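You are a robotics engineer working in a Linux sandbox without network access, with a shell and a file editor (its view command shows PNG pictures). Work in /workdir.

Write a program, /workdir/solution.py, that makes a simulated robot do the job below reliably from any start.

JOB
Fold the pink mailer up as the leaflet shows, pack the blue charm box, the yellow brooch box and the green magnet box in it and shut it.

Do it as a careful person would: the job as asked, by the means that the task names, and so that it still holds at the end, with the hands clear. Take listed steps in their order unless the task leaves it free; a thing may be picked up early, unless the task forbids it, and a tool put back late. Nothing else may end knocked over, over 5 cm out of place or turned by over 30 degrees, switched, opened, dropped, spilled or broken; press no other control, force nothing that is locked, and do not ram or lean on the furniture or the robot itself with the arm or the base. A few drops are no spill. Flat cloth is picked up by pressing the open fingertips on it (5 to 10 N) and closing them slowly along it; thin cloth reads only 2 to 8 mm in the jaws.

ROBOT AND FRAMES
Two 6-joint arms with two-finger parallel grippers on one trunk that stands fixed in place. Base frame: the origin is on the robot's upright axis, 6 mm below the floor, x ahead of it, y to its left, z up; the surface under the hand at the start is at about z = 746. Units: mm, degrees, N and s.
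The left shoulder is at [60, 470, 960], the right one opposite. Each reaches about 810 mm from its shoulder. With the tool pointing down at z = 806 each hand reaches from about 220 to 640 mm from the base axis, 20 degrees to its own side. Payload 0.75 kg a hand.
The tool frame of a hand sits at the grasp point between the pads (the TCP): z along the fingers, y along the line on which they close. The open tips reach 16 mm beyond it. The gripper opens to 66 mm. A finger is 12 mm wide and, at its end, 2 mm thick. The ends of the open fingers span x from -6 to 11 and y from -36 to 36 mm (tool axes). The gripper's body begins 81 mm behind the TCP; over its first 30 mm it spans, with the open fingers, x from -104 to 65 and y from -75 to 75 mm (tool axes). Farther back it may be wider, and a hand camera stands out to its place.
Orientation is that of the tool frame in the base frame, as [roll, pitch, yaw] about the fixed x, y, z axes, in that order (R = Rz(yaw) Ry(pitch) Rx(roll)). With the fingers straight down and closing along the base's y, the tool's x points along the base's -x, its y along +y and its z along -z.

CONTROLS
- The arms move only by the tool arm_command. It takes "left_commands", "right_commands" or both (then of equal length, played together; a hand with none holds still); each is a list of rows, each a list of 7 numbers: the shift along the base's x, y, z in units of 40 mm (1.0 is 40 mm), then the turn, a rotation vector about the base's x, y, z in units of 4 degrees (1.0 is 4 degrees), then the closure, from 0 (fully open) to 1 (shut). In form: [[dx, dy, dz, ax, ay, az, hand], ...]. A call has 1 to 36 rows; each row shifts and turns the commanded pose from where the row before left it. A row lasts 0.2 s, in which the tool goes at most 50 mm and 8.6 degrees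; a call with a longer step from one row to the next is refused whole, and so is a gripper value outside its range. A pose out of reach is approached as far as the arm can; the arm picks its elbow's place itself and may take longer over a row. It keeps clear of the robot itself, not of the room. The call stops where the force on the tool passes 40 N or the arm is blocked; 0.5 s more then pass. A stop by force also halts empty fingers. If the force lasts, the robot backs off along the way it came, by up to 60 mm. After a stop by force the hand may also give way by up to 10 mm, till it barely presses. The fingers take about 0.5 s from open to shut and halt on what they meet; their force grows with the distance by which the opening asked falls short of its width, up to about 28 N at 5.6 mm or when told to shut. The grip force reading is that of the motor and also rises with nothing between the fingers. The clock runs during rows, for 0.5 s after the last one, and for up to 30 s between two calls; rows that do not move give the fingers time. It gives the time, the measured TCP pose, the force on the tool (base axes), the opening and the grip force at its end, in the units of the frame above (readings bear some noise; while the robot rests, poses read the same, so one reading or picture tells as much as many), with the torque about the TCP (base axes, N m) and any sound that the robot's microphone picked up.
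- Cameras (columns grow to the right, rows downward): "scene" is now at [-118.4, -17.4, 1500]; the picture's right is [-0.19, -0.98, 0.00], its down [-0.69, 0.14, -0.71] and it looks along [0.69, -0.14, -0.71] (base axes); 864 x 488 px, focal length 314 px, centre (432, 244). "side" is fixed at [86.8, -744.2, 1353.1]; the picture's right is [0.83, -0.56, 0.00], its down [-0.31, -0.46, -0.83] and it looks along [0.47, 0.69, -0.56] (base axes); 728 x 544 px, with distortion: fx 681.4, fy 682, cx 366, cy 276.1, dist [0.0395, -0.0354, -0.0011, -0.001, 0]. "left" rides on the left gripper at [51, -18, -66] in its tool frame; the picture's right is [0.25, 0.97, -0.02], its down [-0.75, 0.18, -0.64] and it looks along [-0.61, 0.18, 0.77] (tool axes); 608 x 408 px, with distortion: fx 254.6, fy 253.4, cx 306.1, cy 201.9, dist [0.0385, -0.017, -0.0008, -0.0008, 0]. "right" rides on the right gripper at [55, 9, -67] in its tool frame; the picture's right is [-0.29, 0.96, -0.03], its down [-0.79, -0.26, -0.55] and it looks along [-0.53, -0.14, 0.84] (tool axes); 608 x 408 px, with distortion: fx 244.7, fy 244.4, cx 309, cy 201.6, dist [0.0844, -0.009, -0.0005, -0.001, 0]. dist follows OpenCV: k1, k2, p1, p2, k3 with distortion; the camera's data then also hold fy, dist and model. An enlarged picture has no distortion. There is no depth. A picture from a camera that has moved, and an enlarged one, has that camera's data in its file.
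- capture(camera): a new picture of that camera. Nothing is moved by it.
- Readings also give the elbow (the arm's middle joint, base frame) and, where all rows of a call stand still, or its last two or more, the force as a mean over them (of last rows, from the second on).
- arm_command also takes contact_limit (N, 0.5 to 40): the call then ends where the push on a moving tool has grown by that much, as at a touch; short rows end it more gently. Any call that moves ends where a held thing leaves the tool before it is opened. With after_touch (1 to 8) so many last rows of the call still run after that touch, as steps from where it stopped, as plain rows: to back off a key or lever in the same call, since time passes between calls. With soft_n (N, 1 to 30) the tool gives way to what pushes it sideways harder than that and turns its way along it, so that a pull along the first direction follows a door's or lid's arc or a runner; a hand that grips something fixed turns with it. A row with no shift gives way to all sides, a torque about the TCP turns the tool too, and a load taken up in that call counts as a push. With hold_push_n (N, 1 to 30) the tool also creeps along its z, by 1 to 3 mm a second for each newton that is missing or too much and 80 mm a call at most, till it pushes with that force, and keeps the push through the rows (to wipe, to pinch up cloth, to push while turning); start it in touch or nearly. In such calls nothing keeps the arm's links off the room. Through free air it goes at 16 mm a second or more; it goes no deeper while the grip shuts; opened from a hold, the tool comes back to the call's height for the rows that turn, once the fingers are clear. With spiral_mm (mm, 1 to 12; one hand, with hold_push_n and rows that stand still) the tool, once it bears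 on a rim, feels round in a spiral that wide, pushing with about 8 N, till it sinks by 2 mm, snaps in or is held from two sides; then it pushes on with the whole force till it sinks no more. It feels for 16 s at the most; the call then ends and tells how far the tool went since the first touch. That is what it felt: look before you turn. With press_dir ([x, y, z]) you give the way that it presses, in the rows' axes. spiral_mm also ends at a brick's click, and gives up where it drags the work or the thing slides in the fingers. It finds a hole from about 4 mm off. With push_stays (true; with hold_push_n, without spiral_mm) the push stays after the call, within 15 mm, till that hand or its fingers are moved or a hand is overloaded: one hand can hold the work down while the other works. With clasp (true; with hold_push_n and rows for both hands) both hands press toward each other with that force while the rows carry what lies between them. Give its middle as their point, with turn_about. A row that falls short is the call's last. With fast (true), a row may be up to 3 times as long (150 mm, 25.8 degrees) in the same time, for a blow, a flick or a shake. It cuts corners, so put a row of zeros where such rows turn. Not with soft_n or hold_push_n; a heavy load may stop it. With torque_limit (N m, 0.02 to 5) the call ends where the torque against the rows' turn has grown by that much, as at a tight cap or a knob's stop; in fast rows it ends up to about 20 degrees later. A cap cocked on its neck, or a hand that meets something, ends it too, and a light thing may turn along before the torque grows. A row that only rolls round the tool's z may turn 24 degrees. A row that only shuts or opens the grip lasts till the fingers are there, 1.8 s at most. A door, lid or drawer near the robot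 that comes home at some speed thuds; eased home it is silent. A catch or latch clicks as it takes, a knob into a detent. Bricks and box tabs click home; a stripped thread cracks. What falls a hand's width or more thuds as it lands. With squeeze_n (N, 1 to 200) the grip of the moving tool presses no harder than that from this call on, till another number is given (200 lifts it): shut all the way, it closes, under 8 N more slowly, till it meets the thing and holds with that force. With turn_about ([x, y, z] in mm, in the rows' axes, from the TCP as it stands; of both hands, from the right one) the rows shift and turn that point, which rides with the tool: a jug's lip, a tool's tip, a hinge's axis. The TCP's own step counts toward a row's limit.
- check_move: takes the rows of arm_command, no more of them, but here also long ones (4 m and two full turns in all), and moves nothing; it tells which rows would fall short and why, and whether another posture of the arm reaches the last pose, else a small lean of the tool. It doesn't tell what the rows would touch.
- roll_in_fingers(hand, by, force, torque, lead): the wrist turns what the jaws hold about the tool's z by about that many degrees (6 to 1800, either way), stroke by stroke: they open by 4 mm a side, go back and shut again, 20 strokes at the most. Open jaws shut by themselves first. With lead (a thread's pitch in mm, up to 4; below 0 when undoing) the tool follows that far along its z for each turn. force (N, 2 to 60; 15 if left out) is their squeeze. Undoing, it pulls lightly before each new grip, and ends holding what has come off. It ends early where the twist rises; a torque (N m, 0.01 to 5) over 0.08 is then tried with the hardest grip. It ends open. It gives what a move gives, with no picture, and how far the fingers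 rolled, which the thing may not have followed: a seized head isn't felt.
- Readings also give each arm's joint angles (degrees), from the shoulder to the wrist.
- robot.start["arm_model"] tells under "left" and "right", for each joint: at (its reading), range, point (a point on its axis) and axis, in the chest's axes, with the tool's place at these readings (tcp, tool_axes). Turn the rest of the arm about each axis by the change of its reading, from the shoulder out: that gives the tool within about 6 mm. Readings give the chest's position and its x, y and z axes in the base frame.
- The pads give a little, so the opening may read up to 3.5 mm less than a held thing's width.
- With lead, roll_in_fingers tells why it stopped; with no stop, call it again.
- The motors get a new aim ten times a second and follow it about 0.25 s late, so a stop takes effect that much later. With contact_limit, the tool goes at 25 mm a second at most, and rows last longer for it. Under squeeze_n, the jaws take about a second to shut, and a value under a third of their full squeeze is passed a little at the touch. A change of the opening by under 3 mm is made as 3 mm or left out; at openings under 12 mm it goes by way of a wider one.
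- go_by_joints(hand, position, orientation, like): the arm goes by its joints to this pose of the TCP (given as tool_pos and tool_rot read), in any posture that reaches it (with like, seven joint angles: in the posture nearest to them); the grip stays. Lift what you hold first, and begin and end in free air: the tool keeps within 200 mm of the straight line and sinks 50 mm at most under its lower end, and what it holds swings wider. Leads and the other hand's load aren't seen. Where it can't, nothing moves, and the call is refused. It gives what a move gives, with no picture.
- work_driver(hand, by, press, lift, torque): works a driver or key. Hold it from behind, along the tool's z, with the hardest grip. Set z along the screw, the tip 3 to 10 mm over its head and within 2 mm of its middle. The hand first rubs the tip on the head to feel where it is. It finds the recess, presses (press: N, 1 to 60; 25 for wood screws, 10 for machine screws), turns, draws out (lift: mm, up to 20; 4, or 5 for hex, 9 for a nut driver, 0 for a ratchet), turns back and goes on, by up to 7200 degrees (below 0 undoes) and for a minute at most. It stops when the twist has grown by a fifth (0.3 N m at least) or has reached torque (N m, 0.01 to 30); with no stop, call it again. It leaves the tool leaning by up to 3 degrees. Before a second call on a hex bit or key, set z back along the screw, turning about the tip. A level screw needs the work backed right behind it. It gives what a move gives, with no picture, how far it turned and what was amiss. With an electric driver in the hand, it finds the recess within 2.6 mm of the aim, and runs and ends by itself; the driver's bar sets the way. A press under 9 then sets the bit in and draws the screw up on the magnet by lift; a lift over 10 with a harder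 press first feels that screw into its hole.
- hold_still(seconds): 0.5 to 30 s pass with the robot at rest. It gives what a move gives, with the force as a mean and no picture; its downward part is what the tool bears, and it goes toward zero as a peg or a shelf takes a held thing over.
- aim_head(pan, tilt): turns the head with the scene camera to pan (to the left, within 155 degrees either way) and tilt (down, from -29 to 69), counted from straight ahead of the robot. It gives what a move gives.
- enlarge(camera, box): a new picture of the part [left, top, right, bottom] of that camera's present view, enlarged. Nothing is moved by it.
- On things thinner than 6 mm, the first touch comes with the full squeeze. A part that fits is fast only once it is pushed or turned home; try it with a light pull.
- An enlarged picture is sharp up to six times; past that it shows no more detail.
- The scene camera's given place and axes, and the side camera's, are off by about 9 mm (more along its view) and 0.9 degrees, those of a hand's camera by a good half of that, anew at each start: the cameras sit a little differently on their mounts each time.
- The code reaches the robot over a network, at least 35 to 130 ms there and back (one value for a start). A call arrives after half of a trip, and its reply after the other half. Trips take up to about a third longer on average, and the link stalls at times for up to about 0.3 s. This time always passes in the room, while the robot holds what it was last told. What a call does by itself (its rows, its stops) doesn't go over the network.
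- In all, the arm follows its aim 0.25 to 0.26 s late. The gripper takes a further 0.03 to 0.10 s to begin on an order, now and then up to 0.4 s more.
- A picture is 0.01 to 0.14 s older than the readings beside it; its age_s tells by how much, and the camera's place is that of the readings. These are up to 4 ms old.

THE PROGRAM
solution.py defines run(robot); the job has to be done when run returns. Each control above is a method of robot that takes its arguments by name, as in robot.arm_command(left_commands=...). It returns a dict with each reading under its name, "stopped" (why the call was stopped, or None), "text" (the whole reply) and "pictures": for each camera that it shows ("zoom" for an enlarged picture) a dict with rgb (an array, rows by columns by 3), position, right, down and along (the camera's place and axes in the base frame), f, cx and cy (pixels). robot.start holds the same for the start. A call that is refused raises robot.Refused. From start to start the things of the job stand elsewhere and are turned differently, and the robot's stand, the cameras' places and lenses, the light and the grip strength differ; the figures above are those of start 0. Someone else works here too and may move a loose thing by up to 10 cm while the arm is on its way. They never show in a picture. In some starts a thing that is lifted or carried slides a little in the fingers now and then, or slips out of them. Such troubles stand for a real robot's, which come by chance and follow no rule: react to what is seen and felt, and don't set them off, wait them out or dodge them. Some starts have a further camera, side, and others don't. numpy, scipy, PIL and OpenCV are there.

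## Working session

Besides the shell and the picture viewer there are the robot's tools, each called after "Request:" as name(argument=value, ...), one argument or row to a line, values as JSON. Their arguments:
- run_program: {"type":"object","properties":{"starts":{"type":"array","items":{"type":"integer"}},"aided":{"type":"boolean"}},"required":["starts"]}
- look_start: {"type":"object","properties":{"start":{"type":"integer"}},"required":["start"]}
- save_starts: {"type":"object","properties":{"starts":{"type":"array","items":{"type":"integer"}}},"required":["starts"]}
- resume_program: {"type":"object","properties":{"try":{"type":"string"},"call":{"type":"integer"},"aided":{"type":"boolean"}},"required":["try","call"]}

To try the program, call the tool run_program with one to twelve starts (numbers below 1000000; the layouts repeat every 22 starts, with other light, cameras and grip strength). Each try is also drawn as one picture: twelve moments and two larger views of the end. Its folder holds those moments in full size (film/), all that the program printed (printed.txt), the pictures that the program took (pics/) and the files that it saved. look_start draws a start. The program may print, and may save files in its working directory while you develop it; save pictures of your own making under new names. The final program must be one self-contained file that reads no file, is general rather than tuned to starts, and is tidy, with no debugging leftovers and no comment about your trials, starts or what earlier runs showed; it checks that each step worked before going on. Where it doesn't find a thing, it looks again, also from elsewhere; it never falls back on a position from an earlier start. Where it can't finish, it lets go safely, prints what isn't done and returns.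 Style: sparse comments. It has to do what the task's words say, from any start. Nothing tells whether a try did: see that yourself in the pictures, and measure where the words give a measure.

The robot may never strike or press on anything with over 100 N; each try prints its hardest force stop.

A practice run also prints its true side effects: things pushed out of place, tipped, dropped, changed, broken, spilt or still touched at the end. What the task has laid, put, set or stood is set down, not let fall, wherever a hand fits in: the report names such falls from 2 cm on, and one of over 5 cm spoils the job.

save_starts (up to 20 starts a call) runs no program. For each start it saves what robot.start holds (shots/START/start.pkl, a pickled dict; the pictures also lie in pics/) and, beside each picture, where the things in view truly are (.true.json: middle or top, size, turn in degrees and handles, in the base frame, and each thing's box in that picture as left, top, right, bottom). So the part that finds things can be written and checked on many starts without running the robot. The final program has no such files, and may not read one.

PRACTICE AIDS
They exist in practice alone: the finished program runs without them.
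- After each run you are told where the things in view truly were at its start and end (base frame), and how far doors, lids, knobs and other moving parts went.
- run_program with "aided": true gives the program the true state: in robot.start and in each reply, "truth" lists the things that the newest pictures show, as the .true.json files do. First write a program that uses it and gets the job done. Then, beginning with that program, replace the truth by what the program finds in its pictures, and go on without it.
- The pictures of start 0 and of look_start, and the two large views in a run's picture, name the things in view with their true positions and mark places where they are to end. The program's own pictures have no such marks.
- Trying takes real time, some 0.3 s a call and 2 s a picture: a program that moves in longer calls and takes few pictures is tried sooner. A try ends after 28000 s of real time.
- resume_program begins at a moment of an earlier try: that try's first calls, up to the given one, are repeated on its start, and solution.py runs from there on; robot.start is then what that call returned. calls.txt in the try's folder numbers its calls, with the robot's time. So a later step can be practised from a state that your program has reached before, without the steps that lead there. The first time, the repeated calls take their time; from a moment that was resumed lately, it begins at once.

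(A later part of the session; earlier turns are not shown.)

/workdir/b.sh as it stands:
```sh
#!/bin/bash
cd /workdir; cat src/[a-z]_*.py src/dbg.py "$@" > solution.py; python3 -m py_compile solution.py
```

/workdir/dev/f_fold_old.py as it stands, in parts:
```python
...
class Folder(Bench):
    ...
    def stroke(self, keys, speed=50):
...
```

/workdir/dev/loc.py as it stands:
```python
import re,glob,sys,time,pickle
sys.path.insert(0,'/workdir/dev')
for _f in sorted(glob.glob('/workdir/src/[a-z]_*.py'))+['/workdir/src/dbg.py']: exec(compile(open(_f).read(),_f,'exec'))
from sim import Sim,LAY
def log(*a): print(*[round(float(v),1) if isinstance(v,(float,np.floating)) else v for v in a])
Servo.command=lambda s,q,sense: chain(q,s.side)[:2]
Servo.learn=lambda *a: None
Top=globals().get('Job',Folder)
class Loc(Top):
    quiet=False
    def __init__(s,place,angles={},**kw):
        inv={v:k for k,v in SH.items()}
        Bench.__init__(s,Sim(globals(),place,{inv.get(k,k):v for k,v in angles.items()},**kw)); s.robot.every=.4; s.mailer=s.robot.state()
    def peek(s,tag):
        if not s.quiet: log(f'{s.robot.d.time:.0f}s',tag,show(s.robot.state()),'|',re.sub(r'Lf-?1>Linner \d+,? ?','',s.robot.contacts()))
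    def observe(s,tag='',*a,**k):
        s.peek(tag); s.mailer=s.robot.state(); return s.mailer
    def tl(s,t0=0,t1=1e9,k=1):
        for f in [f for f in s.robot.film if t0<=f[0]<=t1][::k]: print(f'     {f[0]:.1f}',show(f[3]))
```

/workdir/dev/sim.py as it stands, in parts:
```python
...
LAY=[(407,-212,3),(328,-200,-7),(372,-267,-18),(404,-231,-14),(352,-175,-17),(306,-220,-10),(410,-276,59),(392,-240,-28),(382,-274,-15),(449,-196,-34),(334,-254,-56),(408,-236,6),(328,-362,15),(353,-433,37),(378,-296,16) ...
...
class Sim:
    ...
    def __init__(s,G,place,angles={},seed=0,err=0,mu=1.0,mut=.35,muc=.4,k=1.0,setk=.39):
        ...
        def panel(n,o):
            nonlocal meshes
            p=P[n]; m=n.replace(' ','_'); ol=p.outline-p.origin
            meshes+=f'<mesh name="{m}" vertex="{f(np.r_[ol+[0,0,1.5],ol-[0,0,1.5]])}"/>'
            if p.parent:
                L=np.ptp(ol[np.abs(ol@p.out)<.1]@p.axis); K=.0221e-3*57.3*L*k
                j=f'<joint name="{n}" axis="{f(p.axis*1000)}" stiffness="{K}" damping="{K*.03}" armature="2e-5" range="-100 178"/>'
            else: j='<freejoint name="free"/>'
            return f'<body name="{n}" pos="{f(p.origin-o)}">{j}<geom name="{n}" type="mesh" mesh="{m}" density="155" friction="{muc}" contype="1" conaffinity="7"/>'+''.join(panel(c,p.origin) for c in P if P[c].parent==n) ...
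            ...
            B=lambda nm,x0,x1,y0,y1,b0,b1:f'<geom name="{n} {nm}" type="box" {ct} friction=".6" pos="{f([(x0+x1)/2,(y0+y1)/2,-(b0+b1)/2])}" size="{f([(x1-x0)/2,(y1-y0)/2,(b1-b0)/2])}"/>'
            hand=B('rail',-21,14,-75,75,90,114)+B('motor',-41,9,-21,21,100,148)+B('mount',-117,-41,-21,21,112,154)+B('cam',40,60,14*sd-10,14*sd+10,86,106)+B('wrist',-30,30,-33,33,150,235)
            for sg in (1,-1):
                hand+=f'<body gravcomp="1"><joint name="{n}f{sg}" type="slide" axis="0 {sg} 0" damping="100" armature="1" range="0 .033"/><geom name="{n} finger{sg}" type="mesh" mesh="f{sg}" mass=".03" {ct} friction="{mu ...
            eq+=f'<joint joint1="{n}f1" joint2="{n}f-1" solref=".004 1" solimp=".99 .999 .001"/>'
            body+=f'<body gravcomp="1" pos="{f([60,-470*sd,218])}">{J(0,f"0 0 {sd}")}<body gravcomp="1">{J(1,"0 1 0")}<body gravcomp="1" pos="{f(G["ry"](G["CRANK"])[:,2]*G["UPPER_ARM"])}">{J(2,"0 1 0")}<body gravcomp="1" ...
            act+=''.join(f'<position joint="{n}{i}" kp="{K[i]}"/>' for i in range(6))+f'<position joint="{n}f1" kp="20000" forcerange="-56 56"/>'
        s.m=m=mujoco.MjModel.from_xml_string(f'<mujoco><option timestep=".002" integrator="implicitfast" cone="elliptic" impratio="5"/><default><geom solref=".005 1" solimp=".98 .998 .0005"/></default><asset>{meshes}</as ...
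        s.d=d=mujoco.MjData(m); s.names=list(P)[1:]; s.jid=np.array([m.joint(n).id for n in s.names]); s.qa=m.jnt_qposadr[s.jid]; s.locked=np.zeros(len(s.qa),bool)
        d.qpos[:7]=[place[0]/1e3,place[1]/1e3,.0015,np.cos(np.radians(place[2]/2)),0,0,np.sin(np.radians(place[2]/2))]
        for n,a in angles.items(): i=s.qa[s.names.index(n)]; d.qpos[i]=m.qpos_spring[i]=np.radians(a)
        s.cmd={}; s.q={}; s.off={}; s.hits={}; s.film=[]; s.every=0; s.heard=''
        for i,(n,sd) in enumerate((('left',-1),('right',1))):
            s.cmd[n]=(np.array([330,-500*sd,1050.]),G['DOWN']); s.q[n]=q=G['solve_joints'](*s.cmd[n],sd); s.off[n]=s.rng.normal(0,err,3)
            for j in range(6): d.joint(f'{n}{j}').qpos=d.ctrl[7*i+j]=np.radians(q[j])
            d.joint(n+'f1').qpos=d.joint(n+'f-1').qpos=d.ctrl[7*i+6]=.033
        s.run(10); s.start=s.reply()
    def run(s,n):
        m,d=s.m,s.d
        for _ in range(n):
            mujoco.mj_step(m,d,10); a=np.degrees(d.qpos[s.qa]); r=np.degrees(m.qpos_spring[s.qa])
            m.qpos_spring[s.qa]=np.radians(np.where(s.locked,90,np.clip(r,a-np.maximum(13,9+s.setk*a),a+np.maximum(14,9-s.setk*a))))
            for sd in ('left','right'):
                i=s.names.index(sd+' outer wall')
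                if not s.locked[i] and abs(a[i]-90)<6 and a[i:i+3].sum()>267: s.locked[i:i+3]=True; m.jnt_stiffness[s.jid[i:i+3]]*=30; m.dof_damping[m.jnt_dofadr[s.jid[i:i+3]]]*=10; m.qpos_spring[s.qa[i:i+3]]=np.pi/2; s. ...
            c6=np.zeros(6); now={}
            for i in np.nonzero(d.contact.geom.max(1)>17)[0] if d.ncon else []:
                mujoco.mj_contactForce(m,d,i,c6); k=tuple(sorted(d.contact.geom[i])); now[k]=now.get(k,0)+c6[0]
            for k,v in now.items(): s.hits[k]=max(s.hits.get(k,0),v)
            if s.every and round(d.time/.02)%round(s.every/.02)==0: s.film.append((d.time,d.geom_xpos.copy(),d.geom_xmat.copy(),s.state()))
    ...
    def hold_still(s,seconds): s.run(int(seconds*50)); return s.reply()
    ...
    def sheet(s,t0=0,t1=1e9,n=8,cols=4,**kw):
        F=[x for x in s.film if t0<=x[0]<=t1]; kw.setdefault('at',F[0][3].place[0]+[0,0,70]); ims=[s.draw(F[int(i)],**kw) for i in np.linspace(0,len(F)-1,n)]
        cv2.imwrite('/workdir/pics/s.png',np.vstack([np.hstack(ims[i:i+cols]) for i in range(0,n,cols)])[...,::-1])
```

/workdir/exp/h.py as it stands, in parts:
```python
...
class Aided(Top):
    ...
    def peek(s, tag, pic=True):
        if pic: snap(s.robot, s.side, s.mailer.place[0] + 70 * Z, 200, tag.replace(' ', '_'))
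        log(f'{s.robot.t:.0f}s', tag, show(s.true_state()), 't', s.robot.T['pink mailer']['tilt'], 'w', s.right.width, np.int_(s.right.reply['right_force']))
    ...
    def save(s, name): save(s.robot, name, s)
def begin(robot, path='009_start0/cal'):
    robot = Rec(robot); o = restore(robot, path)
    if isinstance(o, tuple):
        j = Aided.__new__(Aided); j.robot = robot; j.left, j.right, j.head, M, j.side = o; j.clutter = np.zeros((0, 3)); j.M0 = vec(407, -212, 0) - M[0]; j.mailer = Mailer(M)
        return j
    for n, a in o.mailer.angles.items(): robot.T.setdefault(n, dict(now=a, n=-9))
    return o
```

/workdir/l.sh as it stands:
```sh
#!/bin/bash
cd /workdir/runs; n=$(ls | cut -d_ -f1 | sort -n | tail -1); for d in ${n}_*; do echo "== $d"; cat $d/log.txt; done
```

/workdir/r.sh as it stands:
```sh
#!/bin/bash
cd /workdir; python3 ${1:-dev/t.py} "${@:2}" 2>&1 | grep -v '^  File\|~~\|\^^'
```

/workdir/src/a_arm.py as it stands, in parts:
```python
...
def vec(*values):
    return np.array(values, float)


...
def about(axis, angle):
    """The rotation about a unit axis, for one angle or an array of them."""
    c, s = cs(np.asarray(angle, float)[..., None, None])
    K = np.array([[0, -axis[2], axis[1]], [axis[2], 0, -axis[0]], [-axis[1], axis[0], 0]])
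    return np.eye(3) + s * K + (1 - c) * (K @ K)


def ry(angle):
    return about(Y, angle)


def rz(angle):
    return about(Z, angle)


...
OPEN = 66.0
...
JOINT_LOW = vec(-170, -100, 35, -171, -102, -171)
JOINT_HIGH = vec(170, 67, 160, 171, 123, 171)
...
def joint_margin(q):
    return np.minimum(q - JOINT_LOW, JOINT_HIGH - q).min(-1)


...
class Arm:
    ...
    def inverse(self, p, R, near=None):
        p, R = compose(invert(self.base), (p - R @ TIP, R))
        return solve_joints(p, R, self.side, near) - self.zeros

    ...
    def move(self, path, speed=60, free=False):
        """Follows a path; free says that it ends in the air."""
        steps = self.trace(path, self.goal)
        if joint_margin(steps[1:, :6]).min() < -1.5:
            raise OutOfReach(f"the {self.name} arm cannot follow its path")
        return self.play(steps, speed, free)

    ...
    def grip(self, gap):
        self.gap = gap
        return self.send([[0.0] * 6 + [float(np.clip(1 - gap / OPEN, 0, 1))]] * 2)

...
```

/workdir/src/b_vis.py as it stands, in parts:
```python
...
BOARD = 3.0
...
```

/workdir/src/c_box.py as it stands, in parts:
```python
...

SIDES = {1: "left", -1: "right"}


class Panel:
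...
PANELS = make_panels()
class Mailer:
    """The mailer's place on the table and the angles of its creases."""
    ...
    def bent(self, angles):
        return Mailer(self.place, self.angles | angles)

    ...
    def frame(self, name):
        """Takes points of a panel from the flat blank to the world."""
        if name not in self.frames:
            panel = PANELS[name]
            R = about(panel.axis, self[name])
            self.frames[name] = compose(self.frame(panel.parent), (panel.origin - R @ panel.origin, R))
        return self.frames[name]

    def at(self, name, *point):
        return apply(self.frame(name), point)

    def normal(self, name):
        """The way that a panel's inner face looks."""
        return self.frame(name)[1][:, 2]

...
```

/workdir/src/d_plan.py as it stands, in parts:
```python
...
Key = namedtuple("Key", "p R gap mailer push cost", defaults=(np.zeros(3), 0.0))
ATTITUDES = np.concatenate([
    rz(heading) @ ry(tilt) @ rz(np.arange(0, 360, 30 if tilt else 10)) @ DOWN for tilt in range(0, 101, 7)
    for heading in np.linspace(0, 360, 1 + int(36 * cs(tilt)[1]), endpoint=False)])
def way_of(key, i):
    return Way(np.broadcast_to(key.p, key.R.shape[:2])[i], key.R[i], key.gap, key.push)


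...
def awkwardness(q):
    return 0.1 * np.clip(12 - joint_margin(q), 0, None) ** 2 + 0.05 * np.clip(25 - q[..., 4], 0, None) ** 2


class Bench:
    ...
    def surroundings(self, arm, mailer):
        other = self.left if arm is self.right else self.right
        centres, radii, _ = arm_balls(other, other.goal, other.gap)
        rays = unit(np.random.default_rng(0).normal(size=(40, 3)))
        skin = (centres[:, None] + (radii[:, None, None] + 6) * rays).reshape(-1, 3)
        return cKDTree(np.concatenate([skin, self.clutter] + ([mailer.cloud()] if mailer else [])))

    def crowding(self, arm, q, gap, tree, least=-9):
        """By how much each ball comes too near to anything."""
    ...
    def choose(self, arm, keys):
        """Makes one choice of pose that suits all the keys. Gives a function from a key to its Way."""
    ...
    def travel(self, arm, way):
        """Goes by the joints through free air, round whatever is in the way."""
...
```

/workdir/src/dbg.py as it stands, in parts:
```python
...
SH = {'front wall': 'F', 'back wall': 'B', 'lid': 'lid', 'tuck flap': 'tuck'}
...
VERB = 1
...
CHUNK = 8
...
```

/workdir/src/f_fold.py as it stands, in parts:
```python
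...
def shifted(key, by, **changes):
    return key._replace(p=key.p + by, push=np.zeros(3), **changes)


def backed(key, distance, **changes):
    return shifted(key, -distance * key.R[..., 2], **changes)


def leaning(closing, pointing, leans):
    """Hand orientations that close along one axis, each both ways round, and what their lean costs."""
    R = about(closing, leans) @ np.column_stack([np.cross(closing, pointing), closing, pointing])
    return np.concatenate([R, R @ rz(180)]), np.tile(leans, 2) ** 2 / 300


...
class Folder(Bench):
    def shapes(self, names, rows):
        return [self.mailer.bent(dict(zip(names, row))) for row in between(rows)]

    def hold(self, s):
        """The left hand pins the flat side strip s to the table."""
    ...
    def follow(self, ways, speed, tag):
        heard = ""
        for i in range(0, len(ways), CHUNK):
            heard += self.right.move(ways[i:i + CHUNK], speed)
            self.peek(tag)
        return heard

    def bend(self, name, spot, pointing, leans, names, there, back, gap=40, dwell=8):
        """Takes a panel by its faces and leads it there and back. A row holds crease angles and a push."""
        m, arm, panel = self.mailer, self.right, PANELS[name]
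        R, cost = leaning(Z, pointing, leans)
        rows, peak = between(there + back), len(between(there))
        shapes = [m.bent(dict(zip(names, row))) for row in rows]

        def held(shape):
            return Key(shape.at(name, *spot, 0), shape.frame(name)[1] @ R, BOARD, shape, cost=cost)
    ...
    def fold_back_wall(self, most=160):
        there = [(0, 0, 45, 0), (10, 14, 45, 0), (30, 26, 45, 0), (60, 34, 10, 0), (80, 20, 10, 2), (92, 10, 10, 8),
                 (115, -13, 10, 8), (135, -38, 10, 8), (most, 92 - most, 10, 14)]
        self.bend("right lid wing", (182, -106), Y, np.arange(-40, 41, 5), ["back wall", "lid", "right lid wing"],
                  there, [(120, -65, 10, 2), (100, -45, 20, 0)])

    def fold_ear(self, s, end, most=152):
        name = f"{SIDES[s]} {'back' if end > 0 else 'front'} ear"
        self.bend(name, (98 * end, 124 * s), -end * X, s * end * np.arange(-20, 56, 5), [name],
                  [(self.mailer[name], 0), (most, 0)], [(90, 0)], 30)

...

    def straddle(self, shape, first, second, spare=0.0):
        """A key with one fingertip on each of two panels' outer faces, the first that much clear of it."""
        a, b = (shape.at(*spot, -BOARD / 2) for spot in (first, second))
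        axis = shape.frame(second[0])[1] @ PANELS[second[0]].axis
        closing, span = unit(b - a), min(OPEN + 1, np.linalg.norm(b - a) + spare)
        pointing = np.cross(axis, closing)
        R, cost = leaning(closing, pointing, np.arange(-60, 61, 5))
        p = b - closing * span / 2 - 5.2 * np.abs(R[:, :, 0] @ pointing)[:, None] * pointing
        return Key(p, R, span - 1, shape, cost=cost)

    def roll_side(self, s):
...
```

```bash
cd /workdir && python3 - <<'E'
s=open('dev/sim.py').read()
s=s.replace("K=.0221e-3*57.3*L*k","K=.045e-3*57.3*L*k")
s=s.replace("s.locked=np.zeros(len(s.qa),bool)","s.locked=np.zeros(len(s.qa),bool); s.k0=m.jnt_stiffness[s.jid].copy(); s.da=m.jnt_dofadr[s.jid]; s.dmax=np.array([max(13,abs(angles.get(n,0))*1.7+8) for n in s.names])")
s=s.replace("            m.qpos_spring[s.qa]=np.radians(np.where(s.locked,90,np.clip(r,a-np.maximum(13,9+s.setk*a),a+np.maximum(14,9-s.setk*a))))\n",
"""            s.dmax=np.maximum(s.dmax,abs(a)); kk=s.k0*13*(.8+.2*np.exp((13-s.dmax)/20))/(6.5+.5*s.dmax); kk=np.where(s.locked,s.k0*15,kk)
            r=np.clip(r,a-np.maximum(13,6.5+.5*a),a+np.maximum(13,6.5-.5*a)); r+=(np.clip(r,a-np.maximum(13,5+.385*a),a+np.maximum(13,5-.385*a))-r)*.02/4
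            m.qpos_spring[s.qa]=np.radians(np.where(s.locked,90,r)); m.jnt_stiffness[s.jid]=kk; m.dof_damping[s.da]=np.maximum(kk*.03,s.k0*.02); m.dof_frictionloss[s.da]=np.where(s.locked,0,np.minimum(kk*.044,s.k0*.012))
""")
s=s.replace("m.jnt_stiffness[s.jid[i:i+3]]*=30; m.dof_damping[m.jnt_dofadr[s.jid[i:i+3]]]*=10; ","")
s=s.replace('armature="2e-5" range','armature="2e-5" solimpfriction=".999 .9999 .001" range')
open('dev/sim.py','w').write(s)
s=open('src/f_fold.py').read()
a=s.index("    def fold_ear")
s=s[:a]+'''    def fold_wall(self, end, most=150):
        wall = "back" if end > 0 else "front"
        self.bend(f"right {wall} ear", (94 * end, -122), Y, -end * np.arange(20, 56, 5), [f"{wall} wall", f"right {wall} ear"],
                  [(0, 65, 0), (30, 55, 0), (90, 0, 3), (135, -25, 6), (most, -30, 14)], [(130, -20, 2), (96, 0, 0)])

'''+s[a:]
open('src/f_fold.py','w').write(s)
E
cat > dev/t.py <<'E'
exec(open('/workdir/dev/loc.py').read())
j=Loc(LAY[0],dict(Rfe=16,Rbe=16,Ri=17),mu=1.3); j.hold(1); j.observe('held')
t=j.robot.d.time; CHUNK=5
j.fold_wall(-1); j.observe('F')
j.fold_wall(1); j.observe('B')
j.robot.sheet(t+4,n=16,az=215,el=25,span=430,at=vec(407,-290,90))
E
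./r.sh
```

```text
   plan l 42@93 42@93 42@93 42@93
10s held (407,-212) y3 Rfe=16 Rbe=16 Ri=17 | 
   plan r 32@-46 32@-46 60@-35:79 103@-63:inf[13/29 q2=68] 108@-74:inf 97@-113:10866 93@-115:8289 110@-89:inf
Traceback (most recent call last):
OutOfReach: the right hand has no clear way
```

```bash
cd /workdir && sed -i 's/Y, -end \* np.arange(20, 56, 5)/Y, end * np.arange(20, 56, 5)/' src/f_fold.py && ./r.sh
```

```text
   plan l 42@93 42@93 42@93 42@93
10s held (407,-212) y3 Rfe=16 Rbe=16 Ri=17 | 
   plan r 35@-135 35@-135 31@-86 64@-83:612 59@-88 58@-85 65@-84:917[26/29 mount(366,-498,8)] 65@-84:110
Traceback (most recent call last):
OutOfReach: the right hand has no clear way
```

```bash
cd /workdir && cat > dev/scan.py <<'E'
exec(open('/workdir/dev/loc.py').read())
class Done(Exception): pass
def log_plan(b,arm,keys,picks,costs):
    k=keys[int(np.argmax(costs))]; w=way_of(k,picks[0]); q=arm.inverse(w.p,w.R); sh=b.crowding(arm,q,k.gap,b.surroundings(arm,k.mailer)); jj=np.minimum(q-JOINT_LOW,JOINT_HIGH-q).argmin()
    why=f'q{jj+1}' if joint_margin(q)<=0 or awkwardness(q)>sh.max()**2 else (['f']*48+['r']*7+['o','m','m','c','w','w']+['a']*3)[sh.argmax()]
    raise Done(f'{min(999,max(costs)):3.0f}{why}@{int(np.argmax(costs))}#{picks[0]}'.ljust(12) if np.isfinite(max(costs)) else '  -'.ljust(12))
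J=Loc(LAY[0]); INV={v:k for k,v in SH.items()}
def cost(place,angles,fn):
    J.mailer=Mailer((vec(*place[:2],0),rz(place[2])),{INV[k]:v for k,v in angles.items()})
    try: fn(J)
    except Done as e: return str(e)
E
cat > dev/t2.py <<'E'
exec(open('/workdir/dev/scan.py').read())
for end in (-1,1):
  wall = "back" if end > 0 else "front"
  for e0,e1 in ((65,0),(80,0),(65,40),(65,-30)):
    print(end,e0,e1,*[cost((400,-230,y),dict(Rfe=16*(end<0),Rbe=16,Ri=17,F=88*(end>0)),lambda j:j.bend(f"right {wall} ear", (94 * end, -122), Y, end * np.arange(20, 61, 5), [f"{wall} wall", f"right {wall} ear"],
                  [(0, e0, 0), (30, e0-10, 0), (90, e1, 3), (135, -25, 6), (150, -30, 14)], [(130, -20, 2), (96, e1, 0)])) for y in (-40,-25,-10,5,20,35)])
E
./r.sh dev/t2.py
```

```text
-1 65 0   -          999r@2#5       -          917m@26#1     14f@3#3      12f@3#3    
-1 80 0 999m@2#17    999m@15#0      -          999m@15#0     11q3@3#3      7f@3#3    
-1 65 40 999r@2#5     999r@2#5       -          999m@29#1     19q3@4#5     15q2@33#5  
-1 65 -30   -            -            -          999m@16#1     15f@3#4      11f@3#4    
1 65 0 999m@3#8       -            -            -          999m@15#9      -         
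1 80 0 920m@26#10     -            -            -            -            -         
1 65 40 999m@3#8       -            -            -          999m@30#9      -         
1 65 -30   -           20q6@26#5     -            -            -            -         
```

```bash
cd /workdir && cat > exp/e.py <<'E'
def run(robot):
    j = begin(robot, '037_start0/F'); arm=j.right; name='front wall'; m=j.mailer
    R,cost=leaning(X,-Z,np.arange(-40,41,5))
    def key(a,force=0,clear=0):
        sh=m.bent({name:a}); Q=m.place[1]@ry(-np.interp(a,[80,150],[45,5]))@R
        return Key(sh.at(name,-108,-30,-3.5-clear),Q,0,sh,-force*Z,cost)
    a=m[name]
    pick=j.choose(arm,[key(a,0,40)]+[key(x) for x in range(84,151,12)])
    for peak,force in ((146,6),(148,12),(152,18),(156,24)):
        a=j.mailer[name]
        j.travel(arm,pick(key(a,0,35))); arm.move([pick(key(a,0,12))],50,True)
        arm.move([pick(key(x,max(0,x-125)/5)) for x in np.linspace(a,peak,10)],60); arm.move([pick(key(peak,force))],30); j.peek('pressed')
        j.robot.hold_still(seconds=8); j.peek('held',0)
        arm.move([pick(key(x)) for x in np.linspace(peak-8,75,8)]+[pick(key(75,0,35))],70); j.observe('rest')
    j.save('F')
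E
./b.sh exp/h.py exp/e.py
```

```text
(no output)
```

Request:
resume_program(
  try="037_start0",
  call=129,
  aided=true,
)

```text
start 0: the program ran to its end; ended at 388 s after 36 calls; force stops 0; side effects: mailer left inner is still touched; picture: runs/039_start0/film.png
truly, at the start (base frame, mm): pink mailer middle [407.0, -212.0, 747.0], turned -87.0 degrees; blue charm box middle [514.0, 93.0, 759.0], turned -51.0 degrees; pink mailer inside top [411.0, -212.0, 749.0], turned -87.0 degrees; yellow brooch box middle [340.0, 71.0, 759.0], turned -22.0 degrees; green magnet box middle [420.0, 90.0, 759.0], turned 131.0 degrees; white order tray middle [423.0, 79.0, 752.0], turned -85.0 degrees; pink mailer left inner wall middle [397.0, -18.0, 747.0], turned to 0.0 degrees (shut 90.0, open 0.0); pink mailer left wall top middle [398.0, -52.0, 747.0], turned to 0.0 degrees (shut 90.0, open 0.0); pink mailer left outer wall middle [400.0, -87.0, 747.0], turned to -0.0 degrees (shut 90.0, open 0.0); pink mailer left front ear middle [314.0, -102.0, 747.0], turned to -0.0 degrees (shut 90.0, open 0.0); pink mailer front wall middle [320.0, -217.0, 747.0], turned to 0.0 degrees (shut 90.0, open 0.0); pink mailer left back ear middle [487.0, -92.0, 747.0], turned to 0.0 degrees (shut 90.0, open 0.0); apple doll arm middle [542.0, 261.0, 767.0], turned -87.0 degrees; pink mailer right front ear middle [327.0, -332.0, 747.0], turned to -0.0 degrees (shut 90.0, open 0.0); pink mailer right outer wall middle [414.0, -337.0, 747.0], turned to -0.0 degrees (shut 90.0, open 0.0); pink mailer back wall middle [495.0, -207.0, 747.0], turned to -0.0 degrees (shut 90.0, open 0.0)
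truly, at the end (base frame, mm): pink mailer middle [420.0, -211.0, 747.0], turned -84.0 degrees; blue charm box middle [514.0, 93.0, 759.0], turned -51.0 degrees; pink mailer inside top [424.0, -210.0, 749.0], turned -84.0 degrees; yellow brooch box middle [340.0, 71.0, 759.0], turned -22.0 degrees; green magnet box middle [420.0, 90.0, 759.0], turned 131.0 degrees; pink mailer left inner wall middle [399.0, -18.0, 747.0], turned to 0.4 degrees (shut 90.0, open 0.0); pink mailer left wall top middle [403.0, -52.0, 747.0], turned to -0.4 degrees (shut 90.0, open 0.0); pink mailer left outer wall middle [407.0, -86.0, 747.0], turned to -0.0 degrees (shut 90.0, open 0.0); pink mailer front wall middle [368.0, -216.0, 778.0], turned to 97.1 degrees (shut 90.0, open 0.0); pink mailer right front ear middle [362.0, -326.0, 779.0], turned to -43.6 degrees (shut 90.0, open 0.0); white order tray middle [423.0, 79.0, 752.0], turned -85.0 degrees; pink mailer left front ear middle [339.0, -111.0, 779.0], turned to -43.6 degrees (shut 90.0, open 0.0); pink mailer left back ear middle [494.0, -87.0, 748.0], turned to 1.3 degrees (shut 90.0, open 0.0); pink mailer right outer wall middle [434.0, -335.0, 747.0], turned to 0.1 degrees (shut 90.0, open 0.0); pink mailer right wall top middle [437.0, -369.0, 747.0], turned to -0.1 degrees (shut 90.0, open 0.0); pink mailer right inner wall middle [441.0, -402.0, 756.0], turned to 16.7 degrees (shut 90.0, open 0.0)
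truly, parts that move: pink mailer left inner wall turns from 90 (shut) to 0 (open) degrees: 0 at the start, 0 to 3.9 on the way, 0.4 at the end; pink mailer left wall top turns from 90 (shut) to 0 (open) degrees: 0 at the start, -0.5 to 2.7 on the way, -0.4 at the end; pink mailer left outer wall turns from 90 (shut) to 0 (open) degrees: -0 at the start, -8 to -0 on the way, -0 at the end; pink mailer left front ear turns from 90 (shut) to 0 (open) degrees: -0 at the start, -76.6 to -0 on the way, -43.6 at the end; pink mailer front wall turns from 90 (shut) to 0 (open) degrees: 0 at the start, 0 to 162.1 on the way, 97.1 at the end; pink mailer left back ear turns from 90 (shut) to 0 (open) degrees: 0 at the start, 0 to 1.4 on the way, 1.3 at the end; pink mailer right front ear turns from 90 (shut) to 0 (open) degrees: -0 at the start, -76.6 to -0 on the way, -43.6 at the end; pink mailer right outer wall turns from 90 (shut) to 0 (open) degrees: -0 at the start, -0 to 2.3 on the way, 0.1 at the end
```

```bash
cd /workdir && ./l.sh
```

```text
== 039_start0
   plan r 56@-123 56@-123 52@-119 48@-114 45@-108 42@-101 41@-94
303s pressed (418,-214) y6 F=145 Lfe=-18 Rfe=-18 Ri=17 Rw=17 t 0 w 0.0 [-5  0 14]
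311s held (418,-214) y6 F=147 Lfe=-25 Rfe=-25 Ri=17 Rw=17 t 0 w 0.0 [-5  0 14]
316s rest (418,-214) y6 F=88 Lfe=-11 Rfe=-11 Ri=17 Rw=17 t 0 w 0.0 [6 0 3]
325s pressed (418,-214) y6 F=148 Lfe=-27 Rfe=-27 Ri=17 Rw=17 t 0 w 0.0 [-4  0 18]
334s held (418,-214) y6 F=150 Lfe=-36 Rfe=-36 Ri=17 Rw=17 t 0 w 0.0 [-4  0 18]
339s rest (418,-214) y6 F=90 Lfe=-18 Rfe=-18 Ri=17 Rw=17 t 0 w 0.0 [5 1 4]
349s pressed (418,-213) y6 F=152 Lfe=-40 Rfe=-40 Ri=17 Rw=17 t 0 w 0.0 [ 0  3 24]
358s held (418,-213) y6 F=160 Lfe=-69 Rfe=-69 Ri=17 Rw=17 t 0 w 0.0 [ 0  3 24]
363s rest (418,-213) y6 F=95 Lfe=-37 Rfe=-37 Ri=17 Rw=17 t 0 w 0.0 [5 1 4]
373s pressed (418,-213) y6 F=162 Lfe=-74 Rfe=-74 Ri=17 Rw=17 t 0 w 0.0 [ 1  8 22]
382s held (418,-214) y6 F=162 Lfe=-77 Rfe=-77 Ri=17 Rw=17 t 0 w 0.0 [ 1  8 22]
388s rest (418,-214) y6 F=97 Lfe=-44 Rfe=-44 Ri=17 Rw=17 t 0 w 0.0 [5 0 3]
CHECKPOINT F 039_start0 call 165 t 388.1 real 178
```

```bash
cd /workdir && sed -n '/def sweep\|def push\|def poke/,$p' dev/f_fold_old.py | head -90; grep -n "def " dev/f_fold_old.py
```

```text
def poke(mailer, name, u, v, off=0.0, force=0.0, along=None):
    """A key with the shut fingers' ends on a panel's outer face; they point about along, or at the face."""
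    n = mailer.normal(name)
    reach = np.abs(n @ ATTITUDES) @ vec(5.2, 2, 0)
    p = mailer.at(name, u, v, -BOARD / 2 - off) - reach[:, None] * n
    p[:, 2] = np.maximum(p[:, 2], np.abs(ATTITUDES[:, 2]) @ vec(5.2, 2, 0))
    z = ATTITUDES[..., 2]
    cost = 3 * (1 - z @ n) + 1e3 * (z @ n < 0) if along is None else 150 * (1 - z @ along) ** 2
    return Key(p, ATTITUDES, 0, mailer, force * n, cost)


def hover(mailer, p, gap=0):
    return Key(p, ATTITUDES, gap, mailer)


def shifted(key, by, **changes):
    return key._replace(p=key.p + by, push=np.zeros(3), **changes)


def backed(key, distance, **changes):
    return shifted(key, -distance * key.R[..., 2], **changes)


def sprung(angle):
    """Where a crease comes to rest after a fold this far."""
    return 0.6 * angle - 9


class Folder(Bench):
    def hold(self, s):
        """The left hand pins the flat side strip s to the table."""
        m, arm = self.mailer, self.left
        turns, spots = range(-36, 37, 6), (180, 190, 200, 208)
        R = np.concatenate([fan(rz(t) @ m.place[1] @ X) for v in spots for t in turns])
        v, t = np.repeat([(v, t) for v in spots for t in turns], len(R) // len(spots) // len(turns), axis=0).T
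        cost = (v - 180) / 4 + np.abs(t) / 10 + 1e3 * (v + 33 * cs(np.abs(t))[1] > 216) + np.abs(tilt_of(R) - 45) / 5
        key = Key(apply(m.place, np.c_[0 * v, s * v, BOARD + 5.2 * np.abs(R[:, 2, 0])]), R, OPEN, m, -22 * Z, cost)
        keys = [shifted(key, 45 * Z), shifted(key, 10 * Z), shifted(key, 0 * Z), key]
        ways = list(map(self.choose(arm, keys), keys))
        self.travel(arm, ways[0])
        arm.move(ways[1:2], 50, True)
        arm.move(ways[2:], 25)

    def prise(self, name, edge, angle):
        """Pinches a low panel between its edge and a fingertip beyond its crease, and rocks it up."""
        m, arm, panel = self.mailer, self.right, PANELS[name]
        out, axis = m.place[1] @ panel.out, m.place[1] @ panel.axis
        R = fan(out, 5)
        cost, raised = tilt_of(R) ** 2 / 15, 5.2 * np.abs(R[:, 2, :1]) * Z
        outer = m.bent({name: max(0, m[name] - 7)}).at(name, *edge, -BOARD / 2)
        start = np.degrees(np.arcsin((outer[2] - BOARD) / 67))
        inner = outer - about(axis, start) @ out * 67

        def beside(distance, height, tilt=start - 4.5, force=0):
            T = about(axis, tilt)
            return Key(outer + raised + out * distance + height * Z - T @ out * 33.5, T @ R, OPEN, m, -force * Z, cost)

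        def rocked(tilt, force=17, gap=50):
            T = about(axis, tilt)
            return Key(inner + raised + T @ out * 32, T @ R, gap, m.bent({name: max(tilt, 0)}), -force * Z, cost)

        rocking = [rocked(tilt) for tilt in np.linspace(start + 2, angle, 7)]
        pick = self.choose(arm, [beside(6, 45), beside(6, 0)] + rocking)
        self.travel(arm, pick(beside(6, 45)))
        arm.move([pick(beside(6, 22))], 50, True)
        arm.move([pick(beside(6, 13))], 25, True)
        arm.move(map(pick, [beside(6 if m[name] < 2 else 3, -0.5, force=1), beside(-2, -0.5, force=1),
                            beside(-1, -0.5, start, 1), beside(-0.5, -0.5, start, 17)]), 14)
        arm.grip(50, squeeze_n=10)
        arm.move(map(pick, rocking), 60)
        self.peek("prised")
        gap = min(OPEN, arm.width + 5)
        arm.grip(gap, squeeze_n=200)
        arm.move([pick(rocked(angle, 0, gap)), pick(backed(rocked(angle, 0, gap), 40))], 40)

    def scoop(self, name, edge, angle, force=6, slide=6):
        """One fingertip presses against a panel's edge and carries it up by friction."""
        m, arm, panel = self.mailer, self.right, PANELS[name]
        out, axis = m.place[1] @ panel.out, m.place[1] @ panel.axis
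        tilts, upright = np.arange(-9, 70, 4), fan(out, 8)
        upright = upright[tilt_of(upright) < 45]
        R = (about(axis, tilts)[:, None] @ upright).reshape(-1, 3, 3)
        tilt, lean = np.repeat(tilts, len(upright)), np.tile(tilt_of(upright), len(tilts))
        finger = about(axis, tilt) @ out * (OPEN / 2 + 0.5)
        corner = m.at(name, *edge, -BOARD / 2)
        depth = np.clip(corner[2], 0, 8) + 0.7

        def key(a, clear=0.0, push=0.0):
            state = m.bent({name: a})
            p = state.at(name, *edge, -BOARD / 2) + depth * R[..., 2] - finger + out * clear
3:def tilt_of(R):
7:def poke(mailer, name, u, v, off=0.0, force=0.0, along=None):
18:def hover(mailer, p, gap=0):
22:def shifted(key, by, **changes):
26:def backed(key, distance, **changes):
30:def sprung(angle):
36:    def hold(self, s):
50:    def prise(self, name, edge, angle):
60:        def beside(distance, height, tilt=start - 4.5, force=0):
64:        def rocked(tilt, force=17, gap=50):
82:    def scoop(self, name, edge, angle, force=6, slide=6):
94:        def key(a, clear=0.0, push=0.0):
116:    def stroke(self, keys, speed=50):
129:    def fold_back_wall(self):
133:        def state(b, lid=0, wing=0):
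149:    def fold_front_wall(self):
152:        def at(angle, off=0.0, force=0.0, r=54):
```

```bash
cd /workdir && cat > exp/e.py <<'E'
def run(robot):
    global CHUNK, VERB; VERB = 1
    j = begin(robot, '039_start0/F')
    CHUNK=2
    j.fold_back_wall(); j.observe('B'); j.save('B')
E
./b.sh exp/h.py exp/e.py
```

```text
(no output)
```

Request:
resume_program(
  try="039_start0",
  call=165,
  aided=true,
)

```text
start 0: the program crashed; ended at 427 s after 24 calls; force stops 1, the hardest at 40 N; side effects: mailer right dust is still touched; mailer left inner is still touched; picture: runs/040_start0/film.png
truly, at the start (base frame, mm): pink mailer middle [407.0, -212.0, 747.0], turned -87.0 degrees; blue charm box middle [514.0, 93.0, 759.0], turned -51.0 degrees; pink mailer inside top [411.0, -212.0, 749.0], turned -87.0 degrees; yellow brooch box middle [340.0, 71.0, 759.0], turned -22.0 degrees; green magnet box middle [420.0, 90.0, 759.0], turned 131.0 degrees; white order tray middle [423.0, 79.0, 752.0], turned -85.0 degrees; pink mailer left inner wall middle [397.0, -18.0, 747.0], turned to 0.0 degrees (shut 90.0, open 0.0); pink mailer left wall top middle [398.0, -52.0, 747.0], turned to 0.0 degrees (shut 90.0, open 0.0); pink mailer left outer wall middle [400.0, -87.0, 747.0], turned to -0.0 degrees (shut 90.0, open 0.0); pink mailer left front ear middle [314.0, -102.0, 747.0], turned to -0.0 degrees (shut 90.0, open 0.0); pink mailer front wall middle [320.0, -217.0, 747.0], turned to 0.0 degrees (shut 90.0, open 0.0); pink mailer left back ear middle [487.0, -92.0, 747.0], turned to 0.0 degrees (shut 90.0, open 0.0); apple doll arm middle [542.0, 261.0, 767.0], turned -87.0 degrees; pink mailer right front ear middle [327.0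, -332.0, 747.0], turned to -0.0 degrees (shut 90.0, open 0.0); pink mailer right outer wall middle [414.0, -337.0, 747.0], turned to -0.0 degrees (shut 90.0, open 0.0); pink mailer back wall middle [495.0, -207.0, 747.0], turned to -0.0 degrees (shut 90.0, open 0.0)
truly, at the end (base frame, mm): pink mailer middle [415.0, -211.0, 752.0], turned -85.0 degrees; blue charm box middle [514.0, 93.0, 759.0], turned -51.0 degrees; pink mailer inside top [419.0, -211.0, 753.0], turned -85.0 degrees; yellow brooch box middle [340.0, 71.0, 759.0], turned -22.0 degrees; green magnet box middle [420.0, 90.0, 759.0], turned 131.0 degrees; pink mailer right lid wing middle [421.0, -321.0, 839.0], turned to 7.1 degrees (shut 90.0, open 0.0); pink mailer left inner wall middle [399.0, -19.0, 747.0], turned to 4.6 degrees (shut 90.0, open 0.0); pink mailer left wall top middle [402.0, -53.0, 748.0], turned to 2.8 degrees (shut 90.0, open 0.0); pink mailer left outer wall middle [405.0, -87.0, 752.0], turned to -10.1 degrees (shut 90.0, open 0.0); pink mailer left back ear middle [442.0, -96.0, 781.0], turned to -17.1 degrees (shut 90.0, open 0.0); pink mailer right back ear middle [461.0, -323.0, 770.0], turned to -17.2 degrees (shut 90.0, open 0.0); pink mailer right front ear middle [354.0, -326.0, 779.0], turned to -43.6 degrees (shut 90.0, open 0.0); pink mailer right outer wall middle [425.0, -336.0, 747.0], turned to 2.8 degrees (shut 90.0, open 0.0); white order tray middle [423.0, 79.0, 752.0], turned -85.0 degrees; pink mailer right wall top middle [428.0, -371.0, 747.0], turned to 0.3 degrees (shut 90.0, open 0.0); pink mailer left front ear middle [336.0, -111.0, 789.0], turned to -43.6 degrees (shut 90.0, open 0.0)
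truly, parts that move: pink mailer left inner wall turns from 90 (shut) to 0 (open) degrees: 0 at the start, 0 to 4.6 on the way, 4.6 at the end; pink mailer left wall top turns from 90 (shut) to 0 (open) degrees: 0 at the start, -0.4 to 2.8 on the way, 2.8 at the end; pink mailer left outer wall turns from 90 (shut) to 0 (open) degrees: -0 at the start, -10.1 to 1.6 on the way, -10.1 at the end; pink mailer left front ear turns from 90 (shut) to 0 (open) degrees: -0 at the start, -76.6 to -0 on the way, -43.6 at the end; pink mailer front wall turns from 90 (shut) to 0 (open) degrees: 0 at the start, 0 to 162.1 on the way, 97.1 at the end; pink mailer left back ear turns from 90 (shut) to 0 (open) degrees: 0 at the start, -17.2 to 1.4 on the way, -17.1 at the end; pink mailer right front ear turns from 90 (shut) to 0 (open) degrees: -0 at the start, -76.6 to -0 on the way, -43.6 at the end; pink mailer right outer wall turns from 90 (shut) to 0 (open) degrees: -0 at the start, -0 to 2.8 on the way, 2.8 at the end
Traceback (most recent call last):
  File "solution.py", line 1148, in run
    j.fold_back_wall(); j.observe('B'); j.save('B')
    ~~~~~~~~~~~~~~~~^^
  File "solution.py", line 994, in fold_back_wall
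    self.bend("right lid wing", (182, -106), Y, np.arange(-40, 41, 5), ["back wall", "lid", "right lid wing"],
    ~~~~~~~~~^^^^^^^^^^^^^^^^^^^^^^^^^^^^^^^^^^^^^^^^^^^^^^^^^^^^^^^^^^^^^^^^^^^^^^^^^^^^^^^^^^^^^^^^^^^^^^^^^
  File "solution.py", line 981, in bend
    self.follow(list(map(pick, leading[:peak])), 70, "bend")
    ~~~~~~~~~~~^^^^^^^^^^^^^^^^^^^^^^^^^^^^^^^^^^^^^^^^^^^^^
  File "solution.py", line 947, in follow
    heard += self.right.move(ways[i:i + CHUNK], speed)
             ~~~~~~~~~~~~~~~^^^^^^^^^^^^^^^^^^^^^^^^^^
  File "solution.py", line 231, in move
    return self.play(steps, speed, free)
           ~~~~~~~~~^^^^^^^^^^^^^^^^^^^^
  File "solution.py", line 254, in play
    heard += self.send(part.tolist())
             ~~~~~~~~~^^^^^^^^^^^^^^^
  File "solution.py", line 272, in send
    raise Trouble(f"the {self.name} arm was stopped: {self.reply['stopped'] or 'out of reach'}")
<run_path>.Trouble: the right arm was stopped: stopped in row 5 (right hand): the force on the tool passed its limit at 40 N (the readings are from after the stop); the commanded pose is now the measured one
```

```bash
cd /workdir && ./l.sh | sed 's/F=9[0-9]//;s/[LR]fe=-4[0-9]//g;s/Ri=17//'
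```

```text
== 040_start0
   plan r 45@-84 45@-84 78@-115 92@-94 91@-94 90@-94:30 87@-94 79@-101
407s gripped (418,-214) y6   Lo=2   Rw=36 t 3 w 2.9 [-16   2   3]
409s bend (416,-214) y6  B=6 lid=5  Lo=2   Rw=37 t 3 w 2.9 [18  4 -6]
412s bend (413,-215) y5  B=25 lid=13    Rw=41 t 1 w 2.5 [13  2 -7]
415s bend (413,-215) y5  B=48 lid=15  Lo=-3   Rw=31 t 1 w 2.9 [-7  4  5]
417s bend (413,-215) y5  B=64 lid=27  Lo=-5 Li=2   Rw=8 t 1 w 2.1 [-8  5  8]
419s bend (413,-215) y5  B=79 lid=21  Lo=-5 Li=2   Rw=8 t 1 w 1.9 [11  4 -5]
421s bend (413,-215) y5  B=88 lid=16  Lo=-6 Lt=2 Li=3  Ro=2  Rw=8 t 2 w 2.1 [10  5  1]
422s bend (413,-215) y5  B=107  Lo=-7 Lt=2 Li=3  Ro=2  Rw=8 t 2 w 2.3 [10  6  2]
424s bend (413,-215) y5  B=124 lid=-22  Lo=-8 Lt=2 Li=4  Rbe=-2 Ro=2  Rw=7 t 2 w 2.1 [ 0  4 19]
425s bend (413,-215) y5  B=141 lid=-43  Lbe=-6 Lo=-8 Lt=2 Li=4  Rbe=-7 Ro=2  Rw=7 t 2 w 2.1 [ 1  5 21]
   ! 24 ['stops so far: 1, the hardest at 40 N', 'stopped in row 5 (right hand): the force on the tool passed its limit at 40 N (the readings are from after the stop); the commanded pose is now the measured one']
```

```bash
cd /workdir && cp src/f_fold.py dev/f_fold_v2.py && python3 - <<'E'
s=open('src/f_fold.py').read()
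a=s.index("    def bend("); b=s.index("    def straddle")
s=s[:a]+'''    def stroke(self, coming, there, back, dwell, grip=False):
        """Comes up to the card, leads it there, lets the crease set and leads it back."""
        arm = self.right
        leaving = [backed(back[-1], distance, gap=26 if grip else back[-1].gap) for distance in (0, 45)]
        pick = self.choose(arm, coming + there + back + leaving)
        self.travel(arm, pick(coming[0]))
        arm.move([pick(coming[1])], 50, True)
        arm.move(map(pick, coming[2:]), 35)
        if grip:
            arm.grip(0)
        self.peek("met")
        self.follow(list(map(pick, there)), 70, "there")
        self.robot.hold_still(seconds=dwell)
        self.follow(list(map(pick, back)), 70, "back")
        arm.move(map(pick, leaving), 60)

    def scoop(self, name, edge, names, there, back, rise, roll=0):
        """Slips one finger under a prised panel's edge and pushes the panel there and back."""
        m, panel = self.mailer, PANELS[name]
        out, axis = m.place[1] @ panel.out, m.place[1] @ panel.axis
        closing, pad = about(axis, rise) @ Z, about(axis, rise - 6) @ out
        R, cost = leaning(closing, -about(axis, rise) @ out, np.arange(-30, 31, 5))
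        sense = np.sign(R[:, :, 1] @ closing)[:, None]
        depth = min(20, (m.at(name, *edge, -BOARD / 2)[2] - 4) / pad[2])

        def key(shape):
            n = shape.normal(name)
            under = max(0, pad @ n)
            tip = shape.at(name, *vec(*edge, -BOARD / 2) - depth * np.sqrt(1 - under ** 2) * panel.out) - depth * under * n
            Q = R @ rz(roll * min(1, shape[names[0]] / 90))
            return Key(tip + sense * Q[:, :, 1] * (OPEN + 1) / 2 + 5.2 * np.abs(R[:, 2, :1]) * Z, Q, OPEN, shape, cost=4 * cost)

        keys = list(map(key, self.shapes(names, [[m[n] for n in names]] + there)))
        outside = shifted(keys[0], (depth + 5) * out)
        self.stroke([shifted(outside, 35 * Z), shifted(outside, 10 * Z), outside, keys[0]], keys,
                    list(map(key, self.shapes(names, [there[-1], back]))), 4)

    def bend(self, name, spot, pointing, leans, names, there, back, gap=34):
        """Takes a panel by its faces and leads it there and back."""
        R, cost = leaning(Z, pointing, leans)

        def key(shape):
            return Key(shape.at(name, *spot, 0), shape.frame(name)[1] @ R, BOARD, shape, cost=cost)

        keys = list(map(key, self.shapes(names, [[self.mailer[n] for n in names]] + there)))
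        self.stroke([backed(keys[0], distance, gap=gap) for distance in (60, 40, 0)], keys,
                    list(map(key, self.shapes(names, [there[-1], back]))), 8, grip=True)

    def press_wall(self, end, angle=152, force=17):
        """Folds a raised wall far enough over that it springs back to upright."""
        name = "back wall" if end > 0 else "front wall"

        def key(shape, clear=0):
            n = shape.normal(name)
            p = shape.at(name, 109 * end, -30, -BOARD / 2 - clear) - (np.abs(n @ ATTITUDES) @ vec(5.2, 2, 0))[:, None] * n
            return Key(p, ATTITUDES, 0, shape, -np.interp(shape[name], [125, angle - 4, angle], [0, 5, force]) * Z,
                       3 - 3 * ATTITUDES[..., 2] @ n)

        self.stroke([key(self.mailer, clear) for clear in (30, 12, 0)],
                    list(map(key, self.shapes([name], [self.mailer[name], angle - 4, angle]))),
                    list(map(key, self.shapes([name], [angle - 6, 78]))), 8)

    def raise_front_wall(self):
        self.scoop("front wall", (-119.5, -30), ["front wall"], [[132]], [76], 58)

    def raise_back_wall(self):
        self.scoop("right lid wing", (186, -136.2), ["back wall", "lid", "right lid wing"],
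                   [(10, 6, 30), (130, 6, 30)], (78, 0, 20), 50, 90)

    def fold_wing(self, s):
        name = SIDES[s] + " lid wing"
        self.bend(name, (186, 114 * s), -s * Y, -s * np.arange(0, 91, 5), ["back wall", "lid", name],
                  [(92, -55, 30), (92, -55, 152)], (94, -30, 92))

    def fold_ear(self, s, end):
        names = [f"{ENDS[end]} wall", f"{SIDES[s]} {ENDS[end]} ear"]
        self.bend(names[1], (98 * end, 124 * s), -end * X, s * end * np.arange(-30, 56, 5), names,
                  [(90, 20), (90, 152)], (92, 90))

    def raise_side(self, s):
        names = [f"{SIDES[s]} {part}" for part in ("outer wall", "wall top", "inner wall")]
        self.scoop(names[2], (0, 224.3 * s), names, [(10, 5, 30), (90, 6, 32)], (52, 0, 20), 50)

'''+s[b:]
open('src/f_fold.py','w').write(s)
s=open('src/c_box.py').read()
s=s.replace('SIDES = {1: "left", -1: "right"}\n','SIDES = {1: "left", -1: "right"}\nENDS = {1: "back", -1: "front"}\n')
open('src/c_box.py','w').write(s)
E
cat > dev/t.py <<'E'
exec(open('/workdir/dev/loc.py').read())
j=Loc((400,-220,-5),dict(F=15,Rw=16,Ri=17),mu=1.3); j.hold(1); j.observe('held')
t=j.robot.d.time; CHUNK=7
try:
    j.raise_back_wall(); j.observe('B')
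    j.press_wall(1); j.observe('B')
    j.fold_wing(-1); j.observe('w')
    j.raise_front_wall(); j.observe('F')
    j.press_wall(-1); j.observe('F')
    for e in (-1,1): j.fold_ear(-1,e); j.observe('e')
    j.raise_side(-1); j.observe('s')
    j.roll_side(-1); j.observe('r')
finally: j.robot.sheet(t+4,n=16,az=215,el=25,span=430,at=vec(407,-290,90))
E
./r.sh
```

```text
   plan l 42@85 42@85 42@85 42@85
10s held (400,-220) y-5 F=15 Ri=17 Rw=16 | 
   plan r 40@-95 40@-95 40@-95 40@-95 40@-95 40@-95 40@-95 40@-95
16s met (400,-220) y-5 F=15 Ri=17 Rw=17 | Rf-1>Rlid wing 0
19s there (399,-220) y-5 F=14 Ri=15 Rw=17 | Rf-1>Rlid wing 1
23s there (398,-220) y-6 F=14 Ri=16 Rw=17 | 
30s back (398,-220) y-6 F=14 Ri=16 Rw=16 | 
32s B (398,-220) y-6 F=14 Ri=16 Rw=16 | 
   plan r 35@-51:2185[0/27 fing(510,-268,-31)] 35@-51:30 35@-51:1924 35@-51 35@-51 35@-51 35@-51:474
Traceback (most recent call last):
OutOfReach: the right hand has no clear way
```

```bash
cd /workdir && cat > dev/t3.py <<'E'
exec(open('/workdir/dev/loc.py').read())
j=Loc((400,-220,-5),dict(F=15,Rw=16,Ri=17),mu=1.3); j.hold(1); j.observe('held'); j.robot.every=.2
CHUNK=70
j.raise_back_wall(); j.tl(16,19)
j.robot.sheet(16,18.6,n=8,az=-20,el=12,span=220,at=vec(570,-360,50))
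E
./r.sh dev/t3.py
```

```text
   plan l 42@85 42@85 42@85 42@85
10s held (400,-220) y-5 F=15 Ri=17 Rw=16 | 
   plan r 40@-95 40@-95 40@-95 40@-95 40@-95 40@-95 40@-95 40@-95
16s met (400,-220) y-5 F=15 Ri=17 Rw=17 | Rf-1>Rlid wing 0
22s there (399,-220) y-6 F=14 Ri=16 Rw=17 | Rf-1>Rlid wing 1
29s back (398,-220) y-6 F=14 Ri=16 Rw=16 | 
     16.0 (400,-220) y-5 F=15 Ri=17 Rw=17
     16.2 (400,-220) y-5 F=15 Ri=17 Rw=17
     16.4 (400,-220) y-5 F=15 Ri=17 Rw=17
     16.6 (400,-220) y-5 F=15 Ri=17 Rw=20
     16.8 (400,-220,z3) y-5 F=15 B=2 Ri=17 Rw=23
     17.0 (399,-220,z6) y-5 F=15 B=3 lid=2 Lo=2 Ri=17 Rw=26
     17.2 (399,-220,z10) y-5 F=15 B=4 lid=3 Lo=3 Li=2 Ri=17 Rw=28
     17.4 (399,-219,z15) y-5 F=15 B=4 lid=3 Lbe=2 Lo=4 Lt=2 Li=2 Ri=17 Rw=29
     17.6 (399,-218,z22) y-5 F=14 B=4 lid=3 Lbe=2 Lo=4 Lt=3 Li=3 Ri=17 Rw=28
     17.8 (399,-218,z23) y-5 F=14 Lo=4 Lt=3 Li=3 Ri=17 Rw=22
     18.0 (399,-220) y-5 F=14 Ri=15 Rw=17
     18.2 (399,-220) y-5 F=14 Ri=15 Rw=17
     18.4 (399,-220) y-5 F=14 Ri=15 Rw=17
     18.6 (399,-220) y-5 F=14 Ri=15 Rw=17
     18.8 (399,-220) y-5 F=14 Ri=15 Rw=17
```

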